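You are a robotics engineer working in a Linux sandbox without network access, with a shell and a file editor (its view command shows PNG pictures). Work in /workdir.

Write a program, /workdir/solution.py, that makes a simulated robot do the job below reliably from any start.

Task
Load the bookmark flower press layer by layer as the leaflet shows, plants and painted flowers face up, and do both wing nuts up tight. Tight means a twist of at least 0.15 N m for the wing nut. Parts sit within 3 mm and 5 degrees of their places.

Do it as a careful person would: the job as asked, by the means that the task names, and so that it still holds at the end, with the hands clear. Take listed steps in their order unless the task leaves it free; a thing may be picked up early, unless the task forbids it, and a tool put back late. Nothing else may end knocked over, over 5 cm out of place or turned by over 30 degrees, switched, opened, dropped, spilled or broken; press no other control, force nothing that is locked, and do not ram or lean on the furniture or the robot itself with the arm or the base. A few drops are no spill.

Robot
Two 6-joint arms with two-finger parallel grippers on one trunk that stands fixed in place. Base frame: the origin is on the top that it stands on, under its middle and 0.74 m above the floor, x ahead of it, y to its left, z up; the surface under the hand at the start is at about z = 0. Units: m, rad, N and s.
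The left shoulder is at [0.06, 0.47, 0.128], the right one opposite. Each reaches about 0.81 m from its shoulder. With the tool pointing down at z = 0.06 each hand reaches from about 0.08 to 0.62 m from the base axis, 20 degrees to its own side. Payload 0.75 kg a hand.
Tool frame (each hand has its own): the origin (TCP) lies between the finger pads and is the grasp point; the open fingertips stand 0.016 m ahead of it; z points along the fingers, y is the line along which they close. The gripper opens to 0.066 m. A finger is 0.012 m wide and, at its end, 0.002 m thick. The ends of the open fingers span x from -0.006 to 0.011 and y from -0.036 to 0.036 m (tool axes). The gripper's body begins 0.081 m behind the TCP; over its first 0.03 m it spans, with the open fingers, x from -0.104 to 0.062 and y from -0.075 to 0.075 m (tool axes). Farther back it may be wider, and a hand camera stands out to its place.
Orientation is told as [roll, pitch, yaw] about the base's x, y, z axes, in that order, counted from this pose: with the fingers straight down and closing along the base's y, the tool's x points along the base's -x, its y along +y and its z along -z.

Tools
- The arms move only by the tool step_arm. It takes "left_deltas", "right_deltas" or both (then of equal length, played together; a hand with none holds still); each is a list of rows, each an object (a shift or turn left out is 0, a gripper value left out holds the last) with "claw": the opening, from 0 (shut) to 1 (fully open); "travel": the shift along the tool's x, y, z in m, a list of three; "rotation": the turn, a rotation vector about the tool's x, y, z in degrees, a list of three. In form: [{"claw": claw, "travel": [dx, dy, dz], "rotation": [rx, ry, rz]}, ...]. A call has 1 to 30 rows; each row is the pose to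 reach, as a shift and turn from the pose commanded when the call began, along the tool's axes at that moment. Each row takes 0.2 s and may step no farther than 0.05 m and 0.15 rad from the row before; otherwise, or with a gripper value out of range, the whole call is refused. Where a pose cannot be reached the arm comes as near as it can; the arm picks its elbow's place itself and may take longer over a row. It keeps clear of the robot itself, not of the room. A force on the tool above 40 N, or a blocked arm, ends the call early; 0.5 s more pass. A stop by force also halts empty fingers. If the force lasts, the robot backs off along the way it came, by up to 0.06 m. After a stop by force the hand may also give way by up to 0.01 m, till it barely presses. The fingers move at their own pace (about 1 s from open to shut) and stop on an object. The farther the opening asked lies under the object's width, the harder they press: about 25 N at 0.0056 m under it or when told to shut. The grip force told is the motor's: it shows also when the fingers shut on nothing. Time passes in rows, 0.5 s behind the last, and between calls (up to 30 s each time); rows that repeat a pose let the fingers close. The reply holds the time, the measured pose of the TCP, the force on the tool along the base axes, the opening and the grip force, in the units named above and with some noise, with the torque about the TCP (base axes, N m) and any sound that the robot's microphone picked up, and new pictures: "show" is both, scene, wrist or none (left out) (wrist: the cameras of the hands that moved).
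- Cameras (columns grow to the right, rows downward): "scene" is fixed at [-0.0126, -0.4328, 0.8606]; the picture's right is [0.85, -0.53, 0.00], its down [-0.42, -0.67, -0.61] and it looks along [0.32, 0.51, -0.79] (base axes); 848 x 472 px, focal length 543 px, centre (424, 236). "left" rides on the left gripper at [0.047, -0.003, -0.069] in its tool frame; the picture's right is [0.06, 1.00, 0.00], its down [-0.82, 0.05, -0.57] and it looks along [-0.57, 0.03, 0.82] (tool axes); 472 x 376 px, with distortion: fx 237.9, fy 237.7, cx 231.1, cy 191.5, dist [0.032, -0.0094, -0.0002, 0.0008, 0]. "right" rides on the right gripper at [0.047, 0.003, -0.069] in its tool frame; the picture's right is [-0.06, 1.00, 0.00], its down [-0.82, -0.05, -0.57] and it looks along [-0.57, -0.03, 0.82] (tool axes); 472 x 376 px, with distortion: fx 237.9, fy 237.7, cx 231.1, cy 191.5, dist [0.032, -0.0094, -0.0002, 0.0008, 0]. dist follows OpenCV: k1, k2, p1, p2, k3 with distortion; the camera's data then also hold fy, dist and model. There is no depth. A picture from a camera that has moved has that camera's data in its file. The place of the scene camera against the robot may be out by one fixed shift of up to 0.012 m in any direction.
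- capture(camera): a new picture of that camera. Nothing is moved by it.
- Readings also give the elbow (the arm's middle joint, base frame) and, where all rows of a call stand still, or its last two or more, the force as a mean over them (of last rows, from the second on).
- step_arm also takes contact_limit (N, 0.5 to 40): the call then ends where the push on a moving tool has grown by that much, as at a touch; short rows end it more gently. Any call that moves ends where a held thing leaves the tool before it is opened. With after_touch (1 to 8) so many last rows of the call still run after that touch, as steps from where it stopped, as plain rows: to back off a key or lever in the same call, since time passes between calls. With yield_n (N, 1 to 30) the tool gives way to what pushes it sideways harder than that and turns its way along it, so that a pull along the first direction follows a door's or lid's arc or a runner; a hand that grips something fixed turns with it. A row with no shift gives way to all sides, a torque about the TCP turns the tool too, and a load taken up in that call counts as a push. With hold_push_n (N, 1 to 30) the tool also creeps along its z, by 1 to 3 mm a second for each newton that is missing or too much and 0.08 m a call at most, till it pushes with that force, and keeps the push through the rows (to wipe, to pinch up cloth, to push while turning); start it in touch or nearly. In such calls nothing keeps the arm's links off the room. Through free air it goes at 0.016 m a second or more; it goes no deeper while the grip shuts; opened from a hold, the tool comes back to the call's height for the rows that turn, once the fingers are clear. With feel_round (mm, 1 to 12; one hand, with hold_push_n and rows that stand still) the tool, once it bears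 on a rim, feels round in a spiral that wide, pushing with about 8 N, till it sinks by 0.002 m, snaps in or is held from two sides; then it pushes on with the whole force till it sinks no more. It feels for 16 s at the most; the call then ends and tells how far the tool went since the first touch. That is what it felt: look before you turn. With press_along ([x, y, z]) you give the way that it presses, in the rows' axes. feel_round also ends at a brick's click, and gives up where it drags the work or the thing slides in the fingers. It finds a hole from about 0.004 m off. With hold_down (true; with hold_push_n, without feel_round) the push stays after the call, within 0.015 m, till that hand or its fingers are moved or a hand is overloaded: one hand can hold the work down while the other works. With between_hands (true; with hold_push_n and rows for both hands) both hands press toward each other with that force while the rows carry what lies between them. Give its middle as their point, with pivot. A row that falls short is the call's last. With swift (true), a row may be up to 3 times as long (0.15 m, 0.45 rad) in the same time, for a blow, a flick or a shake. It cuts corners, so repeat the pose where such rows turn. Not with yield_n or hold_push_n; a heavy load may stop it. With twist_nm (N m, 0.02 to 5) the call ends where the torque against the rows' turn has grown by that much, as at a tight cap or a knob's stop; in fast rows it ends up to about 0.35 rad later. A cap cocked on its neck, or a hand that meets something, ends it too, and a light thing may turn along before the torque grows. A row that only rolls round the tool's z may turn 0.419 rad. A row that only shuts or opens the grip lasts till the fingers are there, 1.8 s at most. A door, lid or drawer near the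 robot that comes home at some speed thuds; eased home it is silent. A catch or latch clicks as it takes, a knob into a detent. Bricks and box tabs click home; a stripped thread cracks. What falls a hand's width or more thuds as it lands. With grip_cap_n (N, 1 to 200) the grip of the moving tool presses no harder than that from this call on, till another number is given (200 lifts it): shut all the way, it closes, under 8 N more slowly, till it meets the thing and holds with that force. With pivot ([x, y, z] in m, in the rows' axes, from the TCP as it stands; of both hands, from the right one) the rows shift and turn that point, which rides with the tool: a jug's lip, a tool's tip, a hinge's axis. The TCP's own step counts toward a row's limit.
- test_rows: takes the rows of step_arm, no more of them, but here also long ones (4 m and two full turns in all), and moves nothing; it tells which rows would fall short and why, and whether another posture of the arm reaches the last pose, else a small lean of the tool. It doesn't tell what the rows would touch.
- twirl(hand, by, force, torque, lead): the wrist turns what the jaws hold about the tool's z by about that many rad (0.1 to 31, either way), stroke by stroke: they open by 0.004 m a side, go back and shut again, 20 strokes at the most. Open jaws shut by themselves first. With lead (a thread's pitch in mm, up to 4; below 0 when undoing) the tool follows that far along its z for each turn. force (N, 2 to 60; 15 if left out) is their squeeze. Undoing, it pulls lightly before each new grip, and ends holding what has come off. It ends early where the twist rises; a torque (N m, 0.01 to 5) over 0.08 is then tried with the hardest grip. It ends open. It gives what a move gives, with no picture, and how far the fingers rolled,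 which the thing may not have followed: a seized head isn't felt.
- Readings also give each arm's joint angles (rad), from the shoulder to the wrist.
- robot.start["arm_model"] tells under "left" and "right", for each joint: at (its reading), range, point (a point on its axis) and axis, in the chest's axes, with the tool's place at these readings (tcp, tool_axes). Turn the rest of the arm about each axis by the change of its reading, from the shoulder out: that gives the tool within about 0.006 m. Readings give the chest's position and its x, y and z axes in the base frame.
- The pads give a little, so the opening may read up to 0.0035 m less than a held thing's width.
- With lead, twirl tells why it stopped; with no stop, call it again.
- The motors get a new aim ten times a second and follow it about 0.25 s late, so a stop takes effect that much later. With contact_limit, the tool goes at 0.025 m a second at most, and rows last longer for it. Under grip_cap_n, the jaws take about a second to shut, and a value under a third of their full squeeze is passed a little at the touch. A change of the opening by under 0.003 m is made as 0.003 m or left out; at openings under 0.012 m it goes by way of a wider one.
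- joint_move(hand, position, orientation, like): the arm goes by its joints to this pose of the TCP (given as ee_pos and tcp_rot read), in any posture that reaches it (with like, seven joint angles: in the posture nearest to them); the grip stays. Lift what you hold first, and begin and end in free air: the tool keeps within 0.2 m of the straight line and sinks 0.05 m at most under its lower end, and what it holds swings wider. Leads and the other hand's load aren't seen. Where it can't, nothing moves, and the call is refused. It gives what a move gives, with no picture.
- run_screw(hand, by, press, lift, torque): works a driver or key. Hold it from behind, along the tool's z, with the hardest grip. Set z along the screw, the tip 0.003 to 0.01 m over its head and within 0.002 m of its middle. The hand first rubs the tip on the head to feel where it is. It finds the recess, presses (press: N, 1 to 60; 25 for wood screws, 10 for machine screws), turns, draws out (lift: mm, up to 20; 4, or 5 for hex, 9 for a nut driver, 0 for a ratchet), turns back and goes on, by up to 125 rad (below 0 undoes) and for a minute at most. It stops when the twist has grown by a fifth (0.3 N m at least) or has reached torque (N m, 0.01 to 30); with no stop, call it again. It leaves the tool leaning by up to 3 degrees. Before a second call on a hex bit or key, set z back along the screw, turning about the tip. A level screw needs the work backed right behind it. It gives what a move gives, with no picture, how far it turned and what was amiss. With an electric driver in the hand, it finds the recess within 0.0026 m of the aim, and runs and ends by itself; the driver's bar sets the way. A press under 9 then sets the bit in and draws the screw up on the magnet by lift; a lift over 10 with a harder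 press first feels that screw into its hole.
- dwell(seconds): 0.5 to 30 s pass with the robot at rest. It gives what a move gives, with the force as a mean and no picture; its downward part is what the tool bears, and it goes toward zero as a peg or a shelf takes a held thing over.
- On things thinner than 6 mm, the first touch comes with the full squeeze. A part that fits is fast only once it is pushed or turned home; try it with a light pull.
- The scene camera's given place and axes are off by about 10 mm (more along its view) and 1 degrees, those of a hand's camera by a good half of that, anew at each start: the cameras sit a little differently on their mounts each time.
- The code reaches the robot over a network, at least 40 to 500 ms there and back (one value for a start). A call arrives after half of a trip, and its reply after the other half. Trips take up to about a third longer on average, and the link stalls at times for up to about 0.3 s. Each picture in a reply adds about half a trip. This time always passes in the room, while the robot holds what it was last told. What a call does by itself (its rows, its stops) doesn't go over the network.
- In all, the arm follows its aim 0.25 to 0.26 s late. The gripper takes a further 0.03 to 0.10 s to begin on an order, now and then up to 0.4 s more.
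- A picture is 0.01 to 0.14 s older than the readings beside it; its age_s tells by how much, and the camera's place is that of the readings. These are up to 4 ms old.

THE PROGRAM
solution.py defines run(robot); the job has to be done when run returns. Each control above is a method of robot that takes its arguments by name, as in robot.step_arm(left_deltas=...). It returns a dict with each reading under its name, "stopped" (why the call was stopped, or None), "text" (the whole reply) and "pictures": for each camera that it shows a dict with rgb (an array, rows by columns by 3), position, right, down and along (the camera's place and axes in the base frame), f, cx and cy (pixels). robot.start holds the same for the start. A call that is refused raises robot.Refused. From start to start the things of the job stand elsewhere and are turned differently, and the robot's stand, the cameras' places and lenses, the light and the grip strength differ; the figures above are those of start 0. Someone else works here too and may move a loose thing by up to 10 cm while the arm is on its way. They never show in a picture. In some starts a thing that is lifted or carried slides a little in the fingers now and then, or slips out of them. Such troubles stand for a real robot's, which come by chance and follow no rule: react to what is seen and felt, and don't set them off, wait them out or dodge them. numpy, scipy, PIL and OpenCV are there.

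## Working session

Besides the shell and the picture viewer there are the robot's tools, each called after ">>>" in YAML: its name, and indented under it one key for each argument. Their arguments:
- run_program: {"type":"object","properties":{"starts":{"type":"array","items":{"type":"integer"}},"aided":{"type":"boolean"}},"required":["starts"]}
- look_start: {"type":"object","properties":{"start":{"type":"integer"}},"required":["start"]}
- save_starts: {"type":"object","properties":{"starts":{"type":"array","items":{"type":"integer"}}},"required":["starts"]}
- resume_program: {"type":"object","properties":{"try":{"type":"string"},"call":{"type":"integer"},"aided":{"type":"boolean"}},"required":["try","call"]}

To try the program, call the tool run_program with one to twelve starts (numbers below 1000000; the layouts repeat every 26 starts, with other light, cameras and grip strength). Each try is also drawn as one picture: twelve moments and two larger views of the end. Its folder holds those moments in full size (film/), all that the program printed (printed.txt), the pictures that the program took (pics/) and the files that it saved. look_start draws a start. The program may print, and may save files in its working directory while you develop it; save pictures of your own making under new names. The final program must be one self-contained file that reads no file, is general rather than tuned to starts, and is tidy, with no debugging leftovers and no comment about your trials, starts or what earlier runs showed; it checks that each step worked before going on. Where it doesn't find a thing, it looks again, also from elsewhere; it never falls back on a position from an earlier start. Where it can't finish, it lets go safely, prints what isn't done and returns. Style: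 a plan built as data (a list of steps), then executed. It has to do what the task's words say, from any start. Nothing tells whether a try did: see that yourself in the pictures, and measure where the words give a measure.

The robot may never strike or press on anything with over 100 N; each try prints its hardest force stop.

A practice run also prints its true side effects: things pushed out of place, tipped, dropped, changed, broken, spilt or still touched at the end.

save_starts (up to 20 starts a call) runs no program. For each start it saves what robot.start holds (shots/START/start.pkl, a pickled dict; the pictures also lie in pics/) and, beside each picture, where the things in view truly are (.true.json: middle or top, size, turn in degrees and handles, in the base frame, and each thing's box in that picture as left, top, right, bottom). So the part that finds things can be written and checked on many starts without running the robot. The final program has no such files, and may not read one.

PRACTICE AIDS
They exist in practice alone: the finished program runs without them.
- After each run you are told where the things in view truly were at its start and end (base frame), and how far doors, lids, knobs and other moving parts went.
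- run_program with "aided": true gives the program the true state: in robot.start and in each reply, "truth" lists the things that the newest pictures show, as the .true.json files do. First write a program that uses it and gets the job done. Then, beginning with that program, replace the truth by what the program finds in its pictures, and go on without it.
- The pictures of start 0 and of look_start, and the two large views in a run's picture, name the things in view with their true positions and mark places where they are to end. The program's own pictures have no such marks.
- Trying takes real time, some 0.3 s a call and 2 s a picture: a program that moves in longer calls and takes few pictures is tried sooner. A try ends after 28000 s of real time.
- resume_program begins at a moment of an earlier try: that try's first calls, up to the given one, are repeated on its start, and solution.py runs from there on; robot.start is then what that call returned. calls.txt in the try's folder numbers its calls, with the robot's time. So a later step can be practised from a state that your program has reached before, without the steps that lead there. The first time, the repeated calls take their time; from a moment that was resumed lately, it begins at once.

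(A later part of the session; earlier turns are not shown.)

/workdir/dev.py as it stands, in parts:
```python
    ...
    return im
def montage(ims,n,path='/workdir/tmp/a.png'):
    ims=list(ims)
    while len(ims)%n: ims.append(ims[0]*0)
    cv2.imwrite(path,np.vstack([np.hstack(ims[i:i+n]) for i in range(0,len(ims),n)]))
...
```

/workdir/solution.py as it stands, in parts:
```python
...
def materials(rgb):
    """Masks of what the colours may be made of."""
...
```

>>> run_program:
  starts: [224,225,226,227,228,229,230,231,232,233,234,235]

```text
start 224: the program ran to its end; ended at 1089 s after 476 calls; force stops 0; side effects: none; picture: runs/044_start224/film.png
truly, at the start (base frame, m): corrugated card middle [0.275, 0.24, 0.019], turned -90.0 degrees; pansy sheet middle [0.37, -0.27, 0.019], turned -90.0 degrees; pink blotter middle [0.465, 0.24, 0.019], turned -90.0 degrees; corrugated card middle [0.465, -0.27, 0.019], turned -90.0 degrees; fern sheet middle [0.37, 0.24, 0.019], turned -90.0 degrees; pink blotter middle [0.275, -0.27, 0.019], turned -90.0 degrees; painted top board middle [0.47, -0.015, 0.014], turned -90.0 degrees; washer middle [0.26, 0.01, 0.018], turned -90.0 degrees; washer middle [0.26, -0.04, 0.018], turned -90.0 degrees; wing nut middle [0.198, 0.073, 0.007], turned -123.0 degrees; wing nut middle [0.309, -0.145, 0.015], turned -169.0 degrees; press base middle [0.36, -0.015, 0.038], turned -90.0 degrees; blue project board middle [0.375, -0.015, 0.009], turned -90.0 degrees; leaflet middle [0.635, -0.015, 0.133], turned -90.0 degrees; coloured pencil middle [0.631, 0.461, 0.09], turned -160.0 degrees; coloured pencil middle [0.663, 0.447, 0.084], turned -70.0 degrees
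truly, at the end (base frame, m): corrugated card middle [0.367, -0.017, 0.025], turned -91.0 degrees; corrugated card middle [0.367, -0.016, 0.037], turned -91.0 degrees; pink blotter middle [0.366, -0.017, 0.033], turned -91.0 degrees; painted top board middle [0.366, -0.017, 0.053], turned -91.0 degrees; washer middle [0.367, 0.066, 0.059], turned -143.0 degrees; wing nut middle [0.367, 0.067, 0.069], turned -3.0 degrees; wing nut middle [0.365, -0.099, 0.069], turned -86.0 degrees; pink t-shirt middle [0.311, -0.557, 0.032], its own corners (two of the hem, then the upper outer ends) [[0.21, -0.584, 0.002], [0.298, -0.598, 0.001], [0.384, -0.629, 0.003], [0.273, -0.463, 0.001]], the middle of its top edge [0.407, -0.523, 0.009], 23% lying open; coloured pencil middle [0.631, 0.461, 0.09], turned -160.0 degrees; coloured pencil middle [0.663, 0.447, 0.084], turned -70.0 degrees; coloured pencil middle [0.647, 0.491, 0.073], turned 110.0 degrees; press base middle [0.366, -0.016, 0.038], turned -91.0 degrees; pencil pot middle [0.655, 0.47, 0.05], turned -90.0 degrees; blue project board middle [0.375, -0.015, 0.009], turned -90.0 degrees; coloured pencil middle [0.677, 0.478, 0.078], turned 20.0 degrees
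The right wing nut is tight with 0.45 N m.
The left wing nut is tight with 0.39 N m.
The press is loaded and both wing nuts are tight.

start 225: the program ran to its end; ended at 1217 s after 513 calls; force stops 0; side effects: none; picture: runs/044_start225/film.png
truly, at the start (base frame, m): corrugated card middle [0.275, 0.24, 0.019], turned -90.0 degrees; pansy sheet middle [0.37, -0.27, 0.019], turned -90.0 degrees; pink blotter middle [0.465, 0.24, 0.019], turned -90.0 degrees; corrugated card middle [0.465, -0.27, 0.019], turned -90.0 degrees; fern sheet middle [0.37, 0.24, 0.019], turned -90.0 degrees; pink blotter middle [0.275, -0.27, 0.019], turned -90.0 degrees; painted top board middle [0.47, -0.015, 0.014], turned -90.0 degrees; washer middle [0.26, 0.01, 0.018], turned -90.0 degrees; washer middle [0.26, -0.04, 0.018], turned -90.0 degrees; wing nut middle [0.283, 0.059, 0.015], turned -50.0 degrees; wing nut middle [0.205, -0.174, 0.007], turned -46.0 degrees; press base middle [0.36, -0.015, 0.038], turned -90.0 degrees; blue project board middle [0.375, -0.015, 0.009], turned -90.0 degrees; leaflet middle [0.635, -0.015, 0.133], turned -90.0 degrees
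truly, at the end (base frame, m): corrugated card middle [0.363, -0.014, 0.025], turned -90.0 degrees; fern sheet middle [0.362, -0.015, 0.041], turned -91.0 degrees; pink blotter middle [0.362, -0.016, 0.033], turned -90.0 degrees; painted top board middle [0.362, -0.014, 0.053], turned -90.0 degrees; washer middle [0.363, 0.069, 0.059], turned -135.0 degrees; washer middle [0.362, -0.097, 0.059], turned -45.0 degrees; wing nut middle [0.363, 0.069, 0.069], turned 23.0 degrees; wing nut middle [0.362, -0.097, 0.069], turned 160.0 degrees; pink t-shirt middle [0.311, -0.557, 0.032], its own corners (two of the hem, then the upper outer ends) [[0.21, -0.584, 0.002], [0.298, -0.598, 0.001], [0.384, -0.629, 0.003], [0.273, -0.463, 0.001]], the middle of its top edge [0.407, -0.523, 0.009], 23% lying open; press base middle [0.362, -0.014, 0.038], turned -90.0 degrees; pencil pot middle [0.655, 0.47, 0.05], turned -90.0 degrees; blue project board middle [0.375, -0.015, 0.009], turned -90.0 degrees
Trouble with the wing nut: the right arm stopped: stopped in row 6 (right hand): the held thing left the tool; the commanded pose is now the measured one.
The right wing nut is tight with 0.43 N m.
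The left wing nut is tight with 0.48 N m.
The press is loaded and both wing nuts are tight.

start 226: the program ran to its end; ended at 1101 s after 480 calls; force stops 0; side effects: none; picture: runs/044_start226/film.png
truly, at the start (base frame, m): corrugated card middle [0.275, 0.24, 0.019], turned -90.0 degrees; pansy sheet middle [0.37, -0.27, 0.019], turned -90.0 degrees; pink blotter middle [0.465, 0.24, 0.019], turned -90.0 degrees; corrugated card middle [0.465, -0.27, 0.019], turned -90.0 degrees; fern sheet middle [0.37, 0.24, 0.019], turned -90.0 degrees; pink blotter middle [0.275, -0.27, 0.019], turned -90.0 degrees; painted top board middle [0.47, -0.015, 0.014], turned -90.0 degrees; washer middle [0.26, 0.01, 0.018], turned -90.0 degrees; washer middle [0.26, -0.04, 0.018], turned -90.0 degrees; wing nut middle [0.294, 0.049, 0.015], turned 175.0 degrees; wing nut middle [0.195, -0.079, 0.007], turned 10.0 degrees; press base middle [0.36, -0.015, 0.038], turned -90.0 degrees; blue project board middle [0.375, -0.015, 0.009], turned -90.0 degrees; leaflet middle [0.635, -0.015, 0.133], turned -90.0 degrees; coloured pencil middle [0.631, 0.461, 0.09], turned -160.0 degrees; coloured pencil middle [0.663, 0.447, 0.084], turned -70.0 degrees
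truly, at the end (base frame, m): corrugated card middle [0.363, -0.011, 0.025], turned -91.0 degrees; pansy sheet middle [0.362, -0.012, 0.029], turned -91.0 degrees; pink blotter middle [0.363, -0.011, 0.045], turned -91.0 degrees; corrugated card middle [0.364, -0.011, 0.037], turned -91.0 degrees; fern sheet middle [0.362, -0.011, 0.041], turned -91.0 degrees; pink blotter middle [0.364, -0.011, 0.033], turned -91.0 degrees; painted top board middle [0.364, -0.012, 0.053], turned -91.0 degrees; washer middle [0.365, 0.071, 0.059], turned -138.0 degrees; washer middle [0.363, -0.095, 0.059], turned -45.0 degrees; wing nut middle [0.362, -0.095, 0.069], turned -85.0 degrees; wing nut middle [0.364, 0.071, 0.069], turned 156.0 degrees; pink t-shirt middle [0.311, -0.557, 0.032], its own corners (two of the hem, then the upper outer ends) [[0.21, -0.584, 0.002], [0.298, -0.598, 0.001], [0.384, -0.629, 0.003], [0.273, -0.463, 0.001]], the middle of its top edge [0.407, -0.523, 0.009], 23% lying open; coloured pencil middle [0.631, 0.461, 0.09], turned -160.0 degrees; coloured pencil middle [0.663, 0.447, 0.084], turned -70.0 degrees; press base middle [0.363, -0.012, 0.038], turned -91.0 degrees; blue project board middle [0.375, -0.015, 0.009], turned -90.0 degrees
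The right wing nut is tight with 0.44 N m.
The left wing nut is tight with 0.41 N m.
The press is loaded and both wing nuts are tight.

start 227: the program ran to its end; ended at 916 s after 457 calls; force stops 0; side effects: none; picture: runs/044_start227/film.png
truly, at the start (base frame, m): corrugated card middle [0.275, 0.34, 0.019], turned -90.0 degrees; pansy sheet middle [0.37, -0.17, 0.019], turned -90.0 degrees; pink blotter middle [0.465, 0.34, 0.019], turned -90.0 degrees; corrugated card middle [0.465, -0.17, 0.019], turned -90.0 degrees; fern sheet middle [0.37, 0.34, 0.019], turned -90.0 degrees; pink blotter middle [0.275, -0.17, 0.019], turned -90.0 degrees; painted top board middle [0.47, 0.085, 0.014], turned -90.0 degrees; washer middle [0.26, 0.11, 0.018], turned -90.0 degrees; washer middle [0.26, 0.06, 0.018], turned -90.0 degrees; wing nut middle [0.236, 0.214, 0.015], turned -54.0 degrees; wing nut middle [0.077, 0.07, 0.007], turned 103.0 degrees; pink t-shirt middle [0.311, -0.457, 0.032], its own corners (two of the hem, then the upper outer ends) [[0.209, -0.484, 0.002], [0.298, -0.499, 0.001], [0.384, -0.529, 0.003], [0.273, -0.364, 0.001]], the middle of its top edge [0.407, -0.423, 0.009], 23% lying open; press base middle [0.36, 0.085, 0.038], turned -90.0 degrees; blue project board middle [0.375, 0.085, 0.009], turned -90.0 degrees; coloured pencil middle [0.631, 0.561, 0.09], turned -160.0 degrees; coloured pencil middle [0.663, 0.547, 0.084], turned -70.0 degrees
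truly, at the end (base frame, m): corrugated card middle [0.359, 0.086, 0.025], turned -91.0 degrees; pansy sheet middle [0.36, 0.087, 0.029], turned -90.0 degrees; pink blotter middle [0.361, 0.088, 0.033], turned -90.0 degrees; corrugated card middle [0.36, 0.087, 0.037], turned -91.0 degrees; fern sheet middle [0.36, 0.087, 0.041], turned -91.0 degrees; pink blotter middle [0.36, 0.086, 0.045], turned -90.0 degrees; painted top board middle [0.361, 0.087, 0.053], turned -90.0 degrees; washer middle [0.361, 0.17, 0.059], turned -136.0 degrees; washer middle [0.36, 0.004, 0.059], turned -78.0 degrees; wing nut middle [0.36, 0.004, 0.069], turned -23.0 degrees; wing nut middle [0.361, 0.17, 0.069], turned 50.0 degrees; pink t-shirt middle [0.311, -0.457, 0.032], its own corners (two of the hem, then the upper outer ends) [[0.209, -0.484, 0.002], [0.298, -0.499, 0.001], [0.384, -0.529, 0.003], [0.273, -0.364, 0.001]], the middle of its top edge [0.407, -0.423, 0.009], 23% lying open; coloured pencil middle [0.631, 0.561, 0.09], turned -160.0 degrees; coloured pencil middle [0.663, 0.547, 0.084], turned -70.0 degrees; press base middle [0.36, 0.087, 0.038], turned -90.0 degrees; blue project board middle [0.375, 0.085, 0.009], turned -90.0 degrees
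The right wing nut is tight with 0.54 N m.
The left wing nut is tight with 0.43 N m.
The press is loaded and both wing nuts are tight.

start 228: the program ran to its end; ended at 1170 s after 473 calls; force stops 0; side effects: none; picture: runs/044_start228/film.png
truly, at the start (base frame, m): corrugated card middle [0.275, 0.29, 0.019], turned -90.0 degrees; pansy sheet middle [0.37, -0.22, 0.019], turned -90.0 degrees; pink blotter middle [0.465, 0.29, 0.019], turned -90.0 degrees; corrugated card middle [0.465, -0.22, 0.019], turned -90.0 degrees; fern sheet middle [0.37, 0.29, 0.019], turned -90.0 degrees; pink blotter middle [0.275, -0.22, 0.019], turned -90.0 degrees; painted top board middle [0.47, 0.035, 0.014], turned -90.0 degrees; washer middle [0.26, 0.06, 0.018], turned -90.0 degrees; washer middle [0.26, 0.01, 0.018], turned -90.0 degrees; wing nut middle [0.298, 0.161, 0.015], turned 135.0 degrees; wing nut middle [0.211, -0.069, 0.011], turned -9.0 degrees; press base middle [0.36, 0.035, 0.038], turned -90.0 degrees; blue project board middle [0.375, 0.035, 0.009], turned -90.0 degrees; leaflet middle [0.635, 0.064, 0.133], turned -90.0 degrees
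truly, at the end (base frame, m): pansy sheet middle [0.359, 0.033, 0.029], turned -90.0 degrees; corrugated card middle [0.36, 0.035, 0.037], turned -91.0 degrees; fern sheet middle [0.36, 0.034, 0.041], turned -91.0 degrees; pink blotter middle [0.36, 0.035, 0.033], turned -90.0 degrees; painted top board middle [0.361, 0.033, 0.053], turned -90.0 degrees; washer middle [0.36, 0.117, 0.059], turned -137.0 degrees; wing nut middle [0.361, 0.117, 0.069], turned -81.0 degrees; wing nut middle [0.36, -0.049, 0.069], turned 139.0 degrees; pink t-shirt middle [0.311, -0.507, 0.032], its own corners (two of the hem, then the upper outer ends) [[0.209, -0.534, 0.002], [0.298, -0.549, 0.001], [0.384, -0.579, 0.003], [0.273, -0.414, 0.001]], the middle of its top edge [0.407, -0.473, 0.009], 23% lying open; coloured pencil middle [0.631, 0.511, 0.09], turned -160.0 degrees; coloured pencil middle [0.663, 0.497, 0.084], turned -70.0 degrees; coloured pencil middle [0.648, 0.54, 0.073], turned 110.0 degrees; press base middle [0.36, 0.034, 0.038], turned -90.0 degrees; pencil pot middle [0.655, 0.52, 0.05], turned -90.0 degrees; blue project board middle [0.375, 0.035, 0.009], turned -90.0 degrees; coloured pencil middle [0.677, 0.528, 0.078], turned 20.0 degrees
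The right wing nut is tight with 0.46 N m.
The left wing nut is tight with 0.42 N m.
The press is loaded and both wing nuts are tight.

start 229: the program ran to its end; ended at 919 s after 411 calls; force stops 0; side effects: none; picture: runs/044_start229/film.png
truly, at the start (base frame, m): corrugated card middle [0.275, 0.24, 0.019], turned -90.0 degrees; pansy sheet middle [0.37, -0.27, 0.019], turned -90.0 degrees; pink blotter middle [0.465, 0.24, 0.019], turned -90.0 degrees; corrugated card middle [0.465, -0.27, 0.019], turned -90.0 degrees; fern sheet middle [0.37, 0.24, 0.019], turned -90.0 degrees; pink blotter middle [0.275, -0.27, 0.019], turned -90.0 degrees; painted top board middle [0.458, -0.056, 0.014], turned -85.0 degrees; washer middle [0.26, 0.01, 0.018], turned -90.0 degrees; washer middle [0.26, -0.04, 0.018], turned -90.0 degrees; wing nut middle [0.205, 0.016, 0.009], turned 132.0 degrees; wing nut middle [0.202, -0.156, 0.009], turned 83.0 degrees; press base middle [0.36, -0.015, 0.038], turned -90.0 degrees; blue project board middle [0.375, -0.015, 0.009], turned -90.0 degrees; leaflet middle [0.635, -0.015, 0.133], turned -90.0 degrees; coloured pencil middle [0.663, 0.447, 0.084], turned -70.0 degrees; pencil pot middle [0.655, 0.47, 0.05], turned -90.0 degrees
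truly, at the end (base frame, m): corrugated card middle [0.362, -0.012, 0.025], turned -91.0 degrees; pansy sheet middle [0.362, -0.013, 0.029], turned -91.0 degrees; corrugated card middle [0.362, -0.013, 0.037], turned -91.0 degrees; fern sheet middle [0.363, -0.014, 0.041], turned -91.0 degrees; pink blotter middle [0.362, -0.013, 0.033], turned -91.0 degrees; painted top board middle [0.362, -0.014, 0.053], turned -91.0 degrees; washer middle [0.364, 0.07, 0.059], turned -137.0 degrees; washer middle [0.36, -0.096, 0.059], turned -51.0 degrees; wing nut middle [0.364, 0.07, 0.069], turned 135.0 degrees; wing nut middle [0.36, -0.096, 0.069], turned 106.0 degrees; pink t-shirt middle [0.311, -0.557, 0.032], its own corners (two of the hem, then the upper outer ends) [[0.21, -0.584, 0.002], [0.298, -0.598, 0.001], [0.384, -0.629, 0.003], [0.273, -0.463, 0.001]], the middle of its top edge [0.407, -0.523, 0.009], 23% lying open; coloured pencil middle [0.631, 0.461, 0.09], turned -160.0 degrees; coloured pencil middle [0.663, 0.447, 0.084], turned -70.0 degrees; press base middle [0.362, -0.013, 0.038], turned -91.0 degrees; pencil pot middle [0.655, 0.47, 0.05], turned -90.0 degrees; blue project board middle [0.375, -0.015, 0.009], turned -90.0 degrees
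The right wing nut is tight with 0.71 N m.
The left wing nut is tight with 0.52 N m.
The press is loaded and both wing nuts are tight.

start 230: the program ran to its end; ended at 1358 s after 575 calls; force stops 0; side effects: none; picture: runs/044_start230/film.png
truly, at the start (base frame, m): corrugated card middle [0.275, 0.34, 0.019], turned -90.0 degrees; pansy sheet middle [0.37, -0.17, 0.019], turned -90.0 degrees; pink blotter middle [0.465, 0.34, 0.019], turned -90.0 degrees; corrugated card middle [0.465, -0.17, 0.019], turned -90.0 degrees; fern sheet middle [0.37, 0.34, 0.019], turned -90.0 degrees; pink blotter middle [0.275, -0.17, 0.019], turned -90.0 degrees; painted top board middle [0.479, 0.126, 0.014], turned 82.0 degrees; washer middle [0.26, 0.11, 0.018], turned -90.0 degrees; washer middle [0.26, 0.06, 0.018], turned -90.0 degrees; wing nut middle [0.273, 0.162, 0.015], turned 149.0 degrees; wing nut middle [0.26, -0.039, 0.015], turned 165.0 degrees; pink t-shirt middle [0.311, -0.457, 0.032], its own corners (two of the hem, then the upper outer ends) [[0.209, -0.484, 0.002], [0.298, -0.499, 0.001], [0.384, -0.529, 0.003], [0.273, -0.364, 0.001]], the middle of its top edge [0.407, -0.423, 0.009], 23% lying open; coloured pencil middle [0.631, 0.561, 0.09], turned -160.0 degrees; press base middle [0.36, 0.085, 0.038], turned -90.0 degrees; coloured pencil middle [0.663, 0.547, 0.084], turned -70.0 degrees; blue project board middle [0.375, 0.085, 0.009], turned -90.0 degrees
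truly, at the end (base frame, m): corrugated card middle [0.35, 0.084, 0.025], turned -93.0 degrees; pansy sheet middle [0.35, 0.086, 0.029], turned -93.0 degrees; pink blotter middle [0.35, 0.086, 0.033], turned -93.0 degrees; corrugated card middle [0.349, 0.086, 0.037], turned -93.0 degrees; fern sheet middle [0.35, 0.085, 0.041], turned -92.0 degrees; painted top board middle [0.35, 0.086, 0.053], turned 87.0 degrees; washer middle [0.354, 0.168, 0.059], turned -136.0 degrees; washer middle [0.346, 0.003, 0.059], turned -49.0 degrees; wing nut middle [0.354, 0.168, 0.069], turned 2.0 degrees; wing nut middle [0.346, 0.002, 0.069], turned 126.0 degrees; pink t-shirt middle [0.311, -0.457, 0.032], its own corners (two of the hem, then the upper outer ends) [[0.209, -0.484, 0.002], [0.298, -0.499, 0.001], [0.384, -0.529, 0.003], [0.273, -0.364, 0.001]], the middle of its top edge [0.407, -0.423, 0.009], 23% lying open; coloured pencil middle [0.631, 0.561, 0.09], turned -160.0 degrees; coloured pencil middle [0.663, 0.547, 0.084], turned -70.0 degrees; coloured pencil middle [0.648, 0.59, 0.073], turned 110.0 degrees; press base middle [0.35, 0.085, 0.038], turned -93.0 degrees; pencil pot middle [0.655, 0.57, 0.05], turned -90.0 degrees
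Trouble with the pansy sheet: the right arm stopped: stopped in row 5 (right hand): the held thing left the tool; the commanded pose is now the measured one.
Trouble with the pansy sheet: the right arm stopped: stopped in row 5 (right hand): the held thing left the tool; the commanded pose is now the measured one.
Trouble with the wing nut: the wing nut has tipped in the fingers.
Trouble with the wing nut: the right arm cannot reach [-0.018 -0.082  0.123].
The right wing nut is tight with 0.39 N m.
The left wing nut is tight with 0.51 N m.
The press is loaded and both wing nuts are tight.

start 231: the program ran to its end; ended at 1090 s after 564 calls; force stops 0; side effects: none; picture: runs/044_start231/film.png
truly, at the start (base frame, m): corrugated card middle [0.275, 0.24, 0.019], turned -90.0 degrees; pansy sheet middle [0.37, -0.27, 0.019], turned -90.0 degrees; pink blotter middle [0.465, 0.24, 0.019], turned -90.0 degrees; corrugated card middle [0.465, -0.27, 0.019], turned -90.0 degrees; fern sheet middle [0.37, 0.24, 0.019], turned -90.0 degrees; pink blotter middle [0.275, -0.27, 0.019], turned -90.0 degrees; painted top board middle [0.47, -0.015, 0.014], turned -90.0 degrees; washer middle [0.26, 0.01, 0.018], turned -90.0 degrees; washer middle [0.26, -0.04, 0.018], turned -90.0 degrees; wing nut middle [0.207, 0.09, 0.007], turned -174.0 degrees; wing nut middle [0.293, -0.076, 0.015], turned -91.0 degrees; press base middle [0.36, -0.015, 0.038], turned -90.0 degrees; blue project board middle [0.375, -0.015, 0.009], turned -90.0 degrees; leaflet middle [0.635, -0.015, 0.133], turned -90.0 degrees
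truly, at the end (base frame, m): corrugated card middle [0.359, -0.022, 0.025], turned -91.0 degrees; pansy sheet middle [0.36, -0.021, 0.029], turned -91.0 degrees; corrugated card middle [0.36, -0.022, 0.037], turned -91.0 degrees; fern sheet middle [0.359, -0.021, 0.041], turned -91.0 degrees; pink blotter middle [0.36, -0.021, 0.033], turned -91.0 degrees; painted top board middle [0.36, -0.021, 0.053], turned -91.0 degrees; washer middle [0.36, 0.061, 0.059], turned -146.0 degrees; washer middle [0.358, -0.104, 0.059], turned -49.0 degrees; wing nut middle [0.361, 0.061, 0.069], turned -43.0 degrees; wing nut middle [0.358, -0.105, 0.069], turned 117.0 degrees; pink t-shirt middle [0.311, -0.557, 0.032], its own corners (two of the hem, then the upper outer ends) [[0.209, -0.584, 0.002], [0.298, -0.599, 0.001], [0.384, -0.629, 0.003], [0.273, -0.464, 0.001]], the middle of its top edge [0.407, -0.523, 0.009], 23% lying open; press base middle [0.359, -0.022, 0.038], turned -91.0 degrees; pencil pot middle [0.655, 0.47, 0.05], turned -90.0 degrees; blue project board middle [0.375, -0.015, 0.009], turned -90.0 degrees
The right wing nut is tight with 0.41 N m.
Trouble with the wing nut: the wing nut does not go onto its bolt.
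The left wing nut is tight with 0.42 N m.
The press is loaded and both wing nuts are tight.

start 232: the program ran to its end; ended at 1172 s after 487 calls; force stops 0; side effects: none; picture: runs/044_start232/film.png
truly, at the start (base frame, m): corrugated card middle [0.275, 0.24, 0.019], turned -90.0 degrees; pansy sheet middle [0.37, -0.27, 0.019], turned -90.0 degrees; pink blotter middle [0.465, 0.24, 0.019], turned -90.0 degrees; corrugated card middle [0.465, -0.27, 0.019], turned -90.0 degrees; fern sheet middle [0.37, 0.24, 0.019], turned -90.0 degrees; pink blotter middle [0.275, -0.27, 0.019], turned -90.0 degrees; painted top board middle [0.47, -0.015, 0.014], turned -90.0 degrees; washer middle [0.26, 0.01, 0.018], turned -90.0 degrees; washer middle [0.26, -0.04, 0.018], turned -90.0 degrees; wing nut middle [0.208, 0.087, 0.007], turned 46.0 degrees; wing nut middle [0.264, -0.138, 0.015], turned -132.0 degrees; press base middle [0.36, -0.015, 0.038], turned -90.0 degrees; blue project board middle [0.375, -0.015, 0.009], turned -90.0 degrees; leaflet middle [0.635, -0.015, 0.133], turned -90.0 degrees
truly, at the end (base frame, m): corrugated card middle [0.362, -0.013, 0.025], turned -91.0 degrees; pansy sheet middle [0.363, -0.014, 0.029], turned -90.0 degrees; corrugated card middle [0.362, -0.014, 0.037], turned -90.0 degrees; pink blotter middle [0.363, -0.013, 0.033], turned -91.0 degrees; painted top board middle [0.362, -0.014, 0.053], turned -90.0 degrees; washer middle [0.363, 0.069, 0.059], turned -135.0 degrees; washer middle [0.363, -0.097, 0.059], turned -48.0 degrees; wing nut middle [0.363, 0.07, 0.069], turned 38.0 degrees; wing nut middle [0.362, -0.096, 0.069], turned 153.0 degrees; pink t-shirt middle [0.311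, -0.557, 0.032], its own corners (two of the hem, then the upper outer ends) [[0.209, -0.584, 0.002], [0.298, -0.599, 0.001], [0.384, -0.629, 0.003], [0.273, -0.464, 0.001]], the middle of its top edge [0.407, -0.523, 0.009], 23% lying open; coloured pencil middle [0.631, 0.461, 0.09], turned -160.0 degrees; coloured pencil middle [0.663, 0.447, 0.084], turned -70.0 degrees; coloured pencil middle [0.648, 0.49, 0.073], turned 110.0 degrees; press base middle [0.363, -0.013, 0.038], turned -91.0 degrees; pencil pot middle [0.655, 0.47, 0.05], turned -90.0 degrees; blue project board middle [0.375, -0.015, 0.009], turned -90.0 degrees
The right wing nut is tight with 0.43 N m.
Trouble with the wing nut: the left arm stopped: stopped in row 3 (left hand): the held thing left the tool; the commanded pose is now the measured one.
The left wing nut is tight with 0.47 N m.
The press is loaded and both wing nuts are tight.

start 233: the program ran to its end; ended at 1161 s after 538 calls; force stops 0; side effects: none; picture: runs/044_start233/film.png
truly, at the start (base frame, m): corrugated card middle [0.275, 0.24, 0.019], turned -90.0 degrees; pansy sheet middle [0.37, -0.27, 0.019], turned -90.0 degrees; pink blotter middle [0.465, 0.24, 0.019], turned -90.0 degrees; corrugated card middle [0.465, -0.27, 0.019], turned -90.0 degrees; fern sheet middle [0.37, 0.24, 0.019], turned -90.0 degrees; pink blotter middle [0.275, -0.27, 0.019], turned -90.0 degrees; painted top board middle [0.47, -0.015, 0.014], turned -90.0 degrees; washer middle [0.26, 0.01, 0.018], turned -90.0 degrees; washer middle [0.26, -0.04, 0.018], turned -90.0 degrees; wing nut middle [0.301, 0.069, 0.015], turned 83.0 degrees; wing nut middle [0.199, -0.156, 0.007], turned -85.0 degrees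; press base middle [0.36, -0.015, 0.038], turned -90.0 degrees; blue project board middle [0.375, -0.015, 0.009], turned -90.0 degrees; leaflet middle [0.635, -0.015, 0.133], turned -90.0 degrees
truly, at the end (base frame, m): corrugated card middle [0.358, -0.014, 0.025], turned -91.0 degrees; corrugated card middle [0.358, -0.014, 0.037], turned -91.0 degrees; fern sheet middle [0.359, -0.014, 0.041], turned -91.0 degrees; pink blotter middle [0.358, -0.014, 0.033], turned -91.0 degrees; painted top board middle [0.36, -0.014, 0.053], turned -91.0 degrees; washer middle [0.361, 0.069, 0.059], turned -138.0 degrees; washer middle [0.358, -0.097, 0.059], turned -47.0 degrees; wing nut middle [0.36, 0.069, 0.069], turned -45.0 degrees; wing nut middle [0.357, -0.097, 0.069], turned 63.0 degrees; pink t-shirt middle [0.311, -0.557, 0.032], its own corners (two of the hem, then the upper outer ends) [[0.209, -0.584, 0.002], [0.298, -0.599, 0.001], [0.384, -0.629, 0.003], [0.273, -0.464, 0.001]], the middle of its top edge [0.407, -0.523, 0.009], 23% lying open; coloured pencil middle [0.631, 0.461, 0.09], turned -160.0 degrees; coloured pencil middle [0.663, 0.447, 0.084], turned -70.0 degrees; press base middle [0.359, -0.014, 0.038], turned -91.0 degrees; pencil pot middle [0.655, 0.47, 0.05], turned -90.0 degrees; blue project board middle [0.375, -0.015, 0.009], turned -90.0 degrees; coloured pencil middle [0.677, 0.478, 0.078], turned 20.0 degrees
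The right wing nut is tight with 0.36 N m.
Trouble with the wing nut: the left arm stopped: stopped in row 2 (left hand): the held thing left the tool; the commanded pose is now the measured one.
Trouble with the wing nut: the left arm stopped: stopped in row 4 (left hand): the held thing left the tool; the commanded pose is now the measured one.
The left wing nut is tight with 0.55 N m.
The press is loaded and both wing nuts are tight.

start 234: the program ran to its end; ended at 1055 s after 500 calls; force stops 0; side effects: none; picture: runs/044_start234/film.png
truly, at the start (base frame, m): corrugated card middle [0.275, 0.29, 0.019], turned -90.0 degrees; pansy sheet middle [0.37, -0.22, 0.019], turned -90.0 degrees; pink blotter middle [0.465, 0.29, 0.019], turned -90.0 degrees; corrugated card middle [0.465, -0.22, 0.019], turned -90.0 degrees; fern sheet middle [0.37, 0.29, 0.019], turned -90.0 degrees; pink blotter middle [0.275, -0.22, 0.019], turned -90.0 degrees; painted top board middle [0.47, 0.035, 0.014], turned -90.0 degrees; washer middle [0.26, 0.06, 0.018], turned -90.0 degrees; washer middle [0.26, 0.01, 0.018], turned -90.0 degrees; wing nut middle [0.28, 0.118, 0.015], turned -43.0 degrees; wing nut middle [0.139, -0.1, 0.007], turned -124.0 degrees; pink t-shirt middle [0.311, -0.507, 0.032], its own corners (two of the hem, then the upper outer ends) [[0.209, -0.534, 0.002], [0.298, -0.549, 0.001], [0.384, -0.579, 0.003], [0.273, -0.414, 0.001]], the middle of its top edge [0.407, -0.473, 0.009], 23% lying open; press base middle [0.36, 0.035, 0.038], turned -90.0 degrees; blue project board middle [0.375, 0.035, 0.009], turned -90.0 degrees; leaflet middle [0.635, 0.035, 0.133], turned -90.0 degrees; coloured pencil middle [0.631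, 0.511, 0.09], turned -160.0 degrees
truly, at the end (base frame, m): corrugated card middle [0.364, 0.032, 0.025], turned -91.0 degrees; pansy sheet middle [0.363, 0.032, 0.029], turned -91.0 degrees; corrugated card middle [0.364, 0.032, 0.037], turned -91.0 degrees; fern sheet middle [0.363, 0.031, 0.041], turned -91.0 degrees; pink blotter middle [0.362, 0.031, 0.033], turned -91.0 degrees; painted top board middle [0.363, 0.032, 0.053], turned -91.0 degrees; washer middle [0.365, 0.115, 0.059], turned -137.0 degrees; washer middle [0.362, -0.051, 0.059], turned -52.0 degrees; wing nut middle [0.361, -0.051, 0.069], turned 158.0 degrees; wing nut middle [0.365, 0.115, 0.069], turned -142.0 degrees; pink t-shirt middle [0.311, -0.507, 0.032], its own corners (two of the hem, then the upper outer ends) [[0.209, -0.534, 0.002], [0.298, -0.549, 0.001], [0.384, -0.579, 0.003], [0.273, -0.414, 0.001]], the middle of its top edge [0.407, -0.473, 0.009], 23% lying open; coloured pencil middle [0.631, 0.511, 0.09], turned -160.0 degrees; coloured pencil middle [0.663, 0.497, 0.084], turned -70.0 degrees; press base middle [0.363, 0.032, 0.038], turned -91.0 degrees; pencil pot middle [0.655, 0.52, 0.05], turned -90.0 degrees; blue project board middle [0.375, 0.035, 0.009], turned -90.0 degrees
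The right wing nut is tight with 0.44 N m.
The left wing nut is tight with 0.43 N m.
The press is loaded and both wing nuts are tight.

start 235: the program ran to its end; ended at 1227 s after 525 calls; force stops 0; side effects: none; picture: runs/044_start235/film.png
truly, at the start (base frame, m): corrugated card middle [0.275, 0.24, 0.019], turned -90.0 degrees; pansy sheet middle [0.37, -0.27, 0.019], turned -90.0 degrees; pink blotter middle [0.465, 0.24, 0.019], turned -90.0 degrees; corrugated card middle [0.465, -0.27, 0.019], turned -90.0 degrees; fern sheet middle [0.37, 0.24, 0.019], turned -90.0 degrees; pink blotter middle [0.275, -0.27, 0.019], turned -90.0 degrees; painted top board middle [0.47, -0.015, 0.014], turned -90.0 degrees; washer middle [0.26, 0.01, 0.018], turned -90.0 degrees; washer middle [0.26, -0.04, 0.018], turned -90.0 degrees; wing nut middle [0.207, 0.109, 0.009], turned -148.0 degrees; wing nut middle [0.215, -0.049, 0.015], turned -152.0 degrees; press base middle [0.36, -0.015, 0.038], turned -90.0 degrees; blue project board middle [0.375, -0.015, 0.009], turned -90.0 degrees; leaflet middle [0.635, -0.015, 0.133], turned -90.0 degrees
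truly, at the end (base frame, m): corrugated card middle [0.367, -0.013, 0.025], turned -92.0 degrees; corrugated card middle [0.367, -0.013, 0.037], turned -91.0 degrees; painted top board middle [0.367, -0.013, 0.053], turned -91.0 degrees; washer middle [0.369, 0.069, 0.059], turned -145.0 degrees; washer middle [0.365, -0.096, 0.059], turned -69.0 degrees; wing nut middle [0.369, 0.07, 0.069], turned 128.0 degrees; wing nut middle [0.365, -0.096, 0.069], turned 105.0 degrees; pink t-shirt middle [0.311, -0.557, 0.032], its own corners (two of the hem, then the upper outer ends) [[0.209, -0.584, 0.002], [0.298, -0.599, 0.001], [0.384, -0.629, 0.003], [0.273, -0.464, 0.001]], the middle of its top edge [0.407, -0.523, 0.009], 23% lying open; press base middle [0.367, -0.013, 0.038], turned -91.0 degrees; pencil pot middle [0.655, 0.47, 0.05], turned -90.0 degrees; blue project board middle [0.375, -0.015, 0.009], turned -90.0 degrees
Trouble with the wing nut: the fingers did not close on the part.
Trouble with the wing nut: the left arm stopped: stopped in row 1 (right hand): the held thing left the tool; the commanded pose is now the measured one.
The right wing nut is tight with 0.42 N m.
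The left wing nut is tight with 0.42 N m.
The press is loaded and both wing nuts are tight.
```

```bash
cd /workdir; cmp solution.py tmp/solution_044.py && cmp solution.py runs/044_start235/solution.py && echo "solution.py is the file that ran"; python - <<'E'
import cv2,glob,numpy as np
ims=[]
for s in range(224,236):
    for hand in ('right','left'):
        f=sorted(glob.glob(f'runs/044_start{s}/pics/*_{hand}.png'))[-1]
        im=cv2.resize(cv2.imread(f),(330,263),interpolation=cv2.INTER_AREA); cv2.putText(im,f'{s} '+f.split('/')[-1][:-4],(5,20),0,.6,(0,0,255),2); ims.append(im)
cv2.imwrite('tmp/a.png',np.vstack([np.hstack(ims[i:i+6]) for i in range(0,24,6)]))
ims=[]
for s in range(224,236):
    im=cv2.imread(sorted(glob.glob(f'runs/044_start{s}/film/*.png'))[-1])
    h,w=im.shape[:2]
    im=cv2.resize(im[int(.1*h):int(.95*h),int(.25*w):int(.78*w)],(440,392)); cv2.putText(im,str(s),(5,20),0,.7,(0,0,255),2); ims.append(im)
cv2.imwrite('tmp/b.png',np.vstack([np.hstack(ims[i:i+4]) for i in range(0,12,4)]))
E
```

```text
solution.py is the file that ran
```

View /workdir/tmp/a.png

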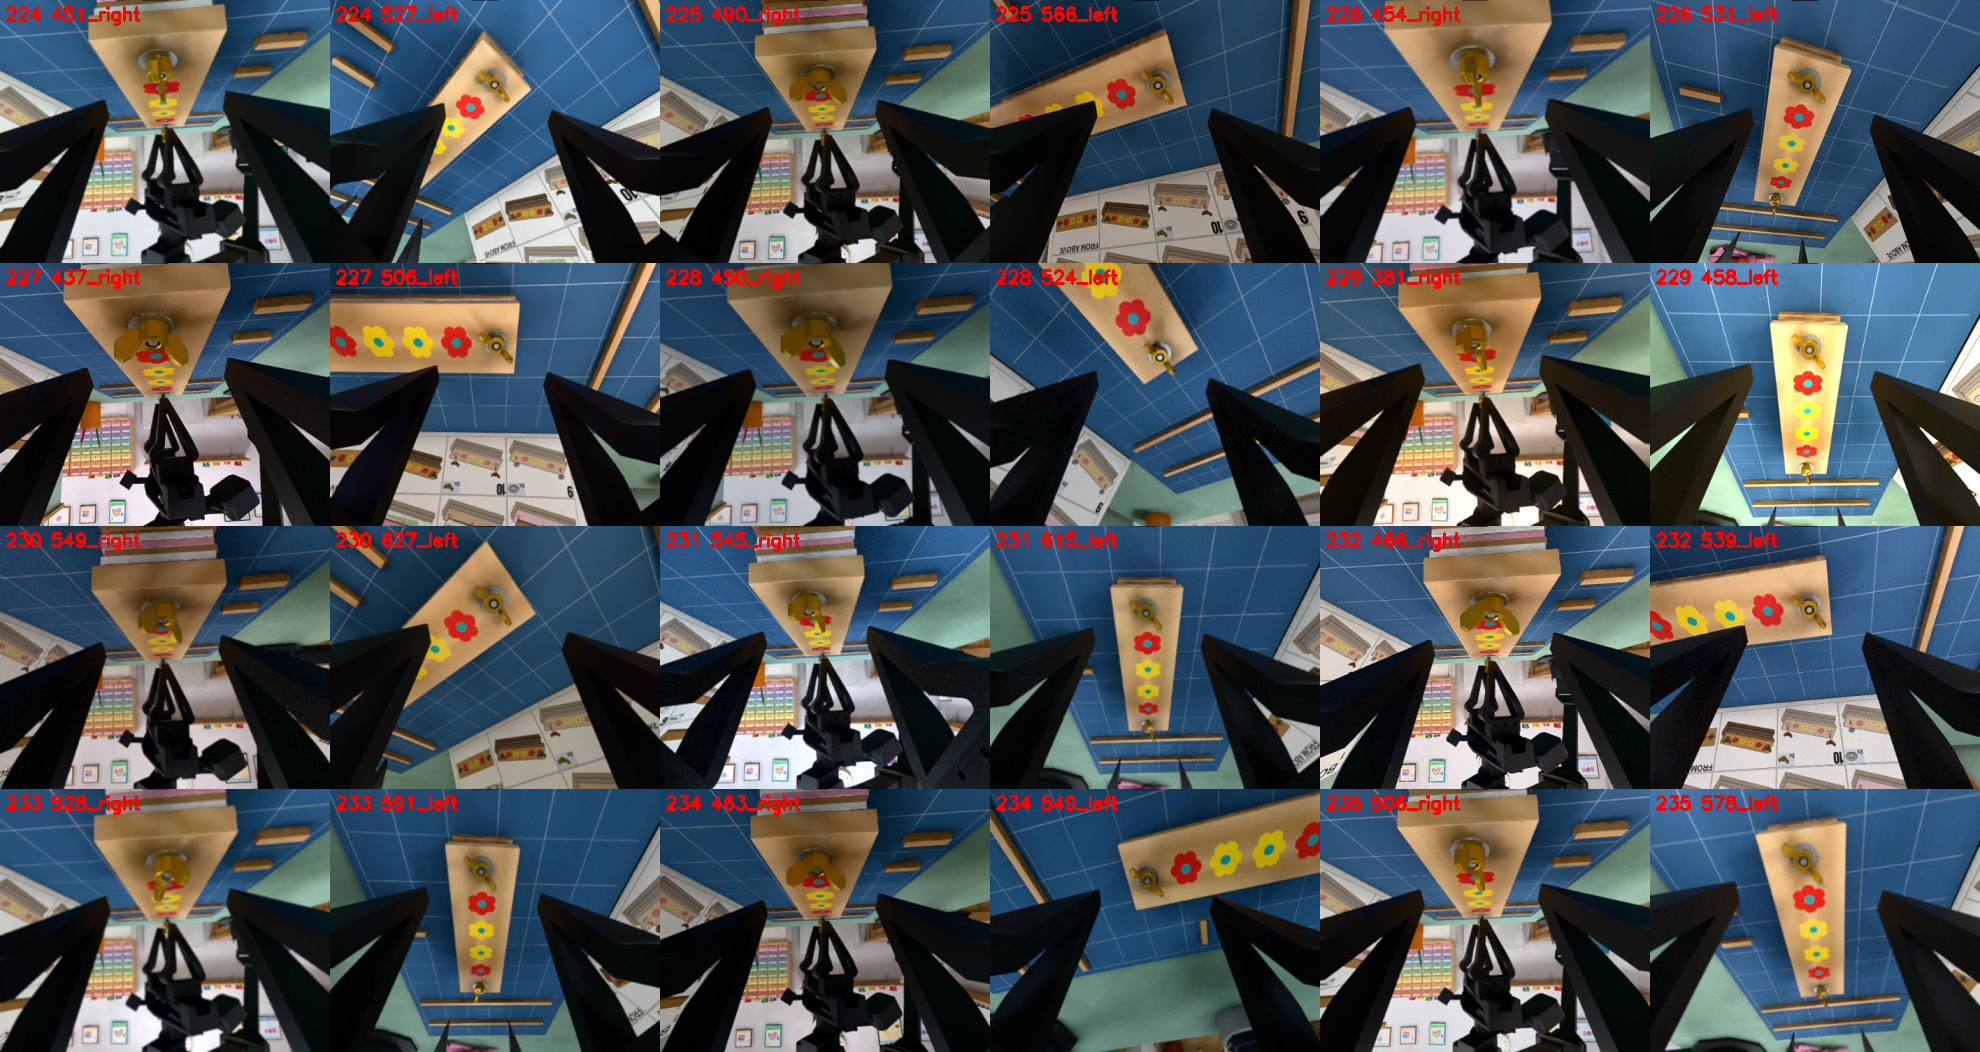

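View /workdir/tmp/b.png

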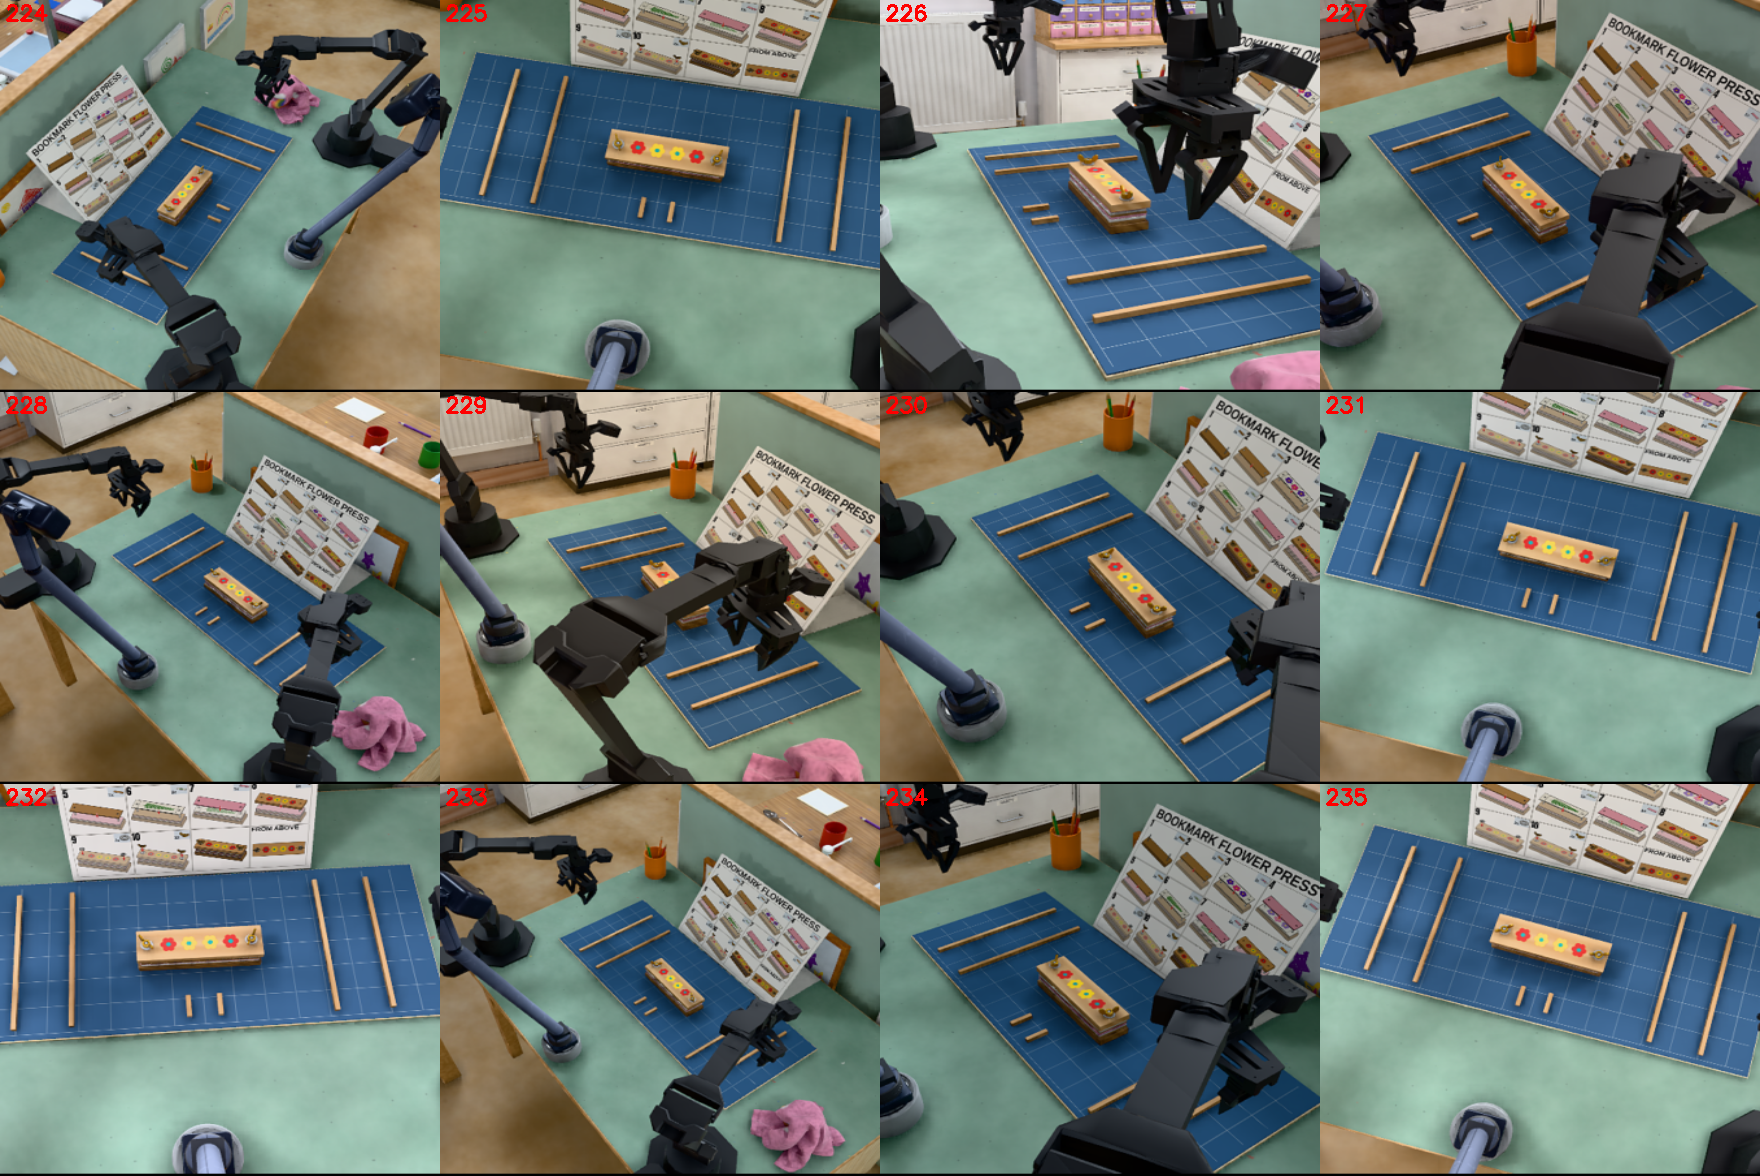

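```bash
cd /workdir; python - <<'E'
from dev import *
ims=[]
for s in range(224,236):
    fs=[f for f in sorted(glob.glob(f'runs/044_start{s}/pics/*.png')) if 'scene' not in f][:95]
    cnt=[]
    for f in fs:
        m=materials(cv2.imread(f)[::2,::2,::-1].astype(np.float32))
        near=cv2.blur(np.float32(m['white']),(21,21))>0.2
        hsv=cv2.cvtColor(cv2.imread(f)[::2,::2],cv2.COLOR_BGR2HSV)
        cnt.append([(m[k]&near&(hsv[...,1]>115))[:150,80:160].sum() for k in('violet','green')])
    cnt=np.array(cnt)
    for k in (0,1):
        i=np.nonzero(cnt[:,k]>0.12*cnt[:,k].max())[0][-1]
        im=cv2.resize(cv2.imread(fs[i]),(300,239),interpolation=cv2.INTER_AREA); cv2.putText(im,f'{s} '+fs[i].split('/')[-1][:-4],(5,20),0,.6,(0,0,255),2); ims.append(im)
montage(ims,6)
fs=[f for f in sorted(glob.glob('runs/044_start235/pics/*.png')) if 'scene' not in f]
print(' '.join(f.split('/')[-1][:5] for f in fs))
E
grep -vE '^[0-9]+ [0-9.]+ s [a-z_]+$' runs/044_start235/calls.txt | head; grep -c "held thing left" runs/044_*/printed.txt; grep -nE "trace|DEBUG|pickle|open\(|truth|TODO" solution.py | head
```

```text
000_l 000_r 002_l 004_r 005_l 007_r 011_l 012_l 014_l 021_l 022_l 025_l 029_l 033_l 039_l 042_r 043_r 051_r 052_r 055_r 065_r 067_r 074_r 075_r 076_r 083_r 084_r 087_r 097_r 101_r 105_r 107_r 108_r 121_r 122_r 125_r 135_r 138_r 143_r 145_l 146_l 152_l 153_l 156_l 164_l 167_l 171_l 172_l 174_l 185_l 186_l 188_l 195_l 197_l 201_l 203_r 205_r 209_r 210_r 212_r 223_r 227_r 232_r 233_r 234_r 240_r 241_r 243_r 248_r 250_r 253_r 255_l 256_l 262_l 264_l 266_l 270_l 272_l 274_l 275_l 276_l 278_l 280_r 293_r 294_r 295_r 296_r 298_r 299_r 309_r 310_r 318_r 319_r 321_r 322_r 332_r 333_r 338_r 339_r 340_r 342_r 348_r 349_r 350_r 357_r 359_r 360_r 361_r 362_r 365_r 367_r 368_r 371_l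 377_r 378_r 384_r 385_r 387_r 388_r 390_r 391_r 393_r 394_r 396_r 397_r 400_r 401_r 405_r 406_r 408_r 409_r 411_r 412_r 414_r 415_r 419_r 420_r 431_r 432_r 452_r 456_l 457_l 459_l 460_l 465_l 466_l 471_l 472_l 473_l 475_l 481_l 482_l 486_l 487_l 488_l 490_l 496_l 498_l 499_l 501_l 503_l 504_l 506_r 513_l 514_l 516_l 517_l 519_l 520_l 522_l 523_l 525_l 526_l 528_l 529_l 532_l 533_l 537_l 538_l 542_l 543_l 547_l 548_l 552_l 553_l 556_l 557_l 560_l 561_l 562_l 578_l
runs/044_start224/printed.txt:0
runs/044_start225/printed.txt:1
runs/044_start226/printed.txt:0
runs/044_start227/printed.txt:0
runs/044_start228/printed.txt:0
runs/044_start229/printed.txt:0
runs/044_start230/printed.txt:2
runs/044_start231/printed.txt:0
runs/044_start232/printed.txt:1
runs/044_start233/printed.txt:2
runs/044_start234/printed.txt:0
runs/044_start235/printed.txt:1
```

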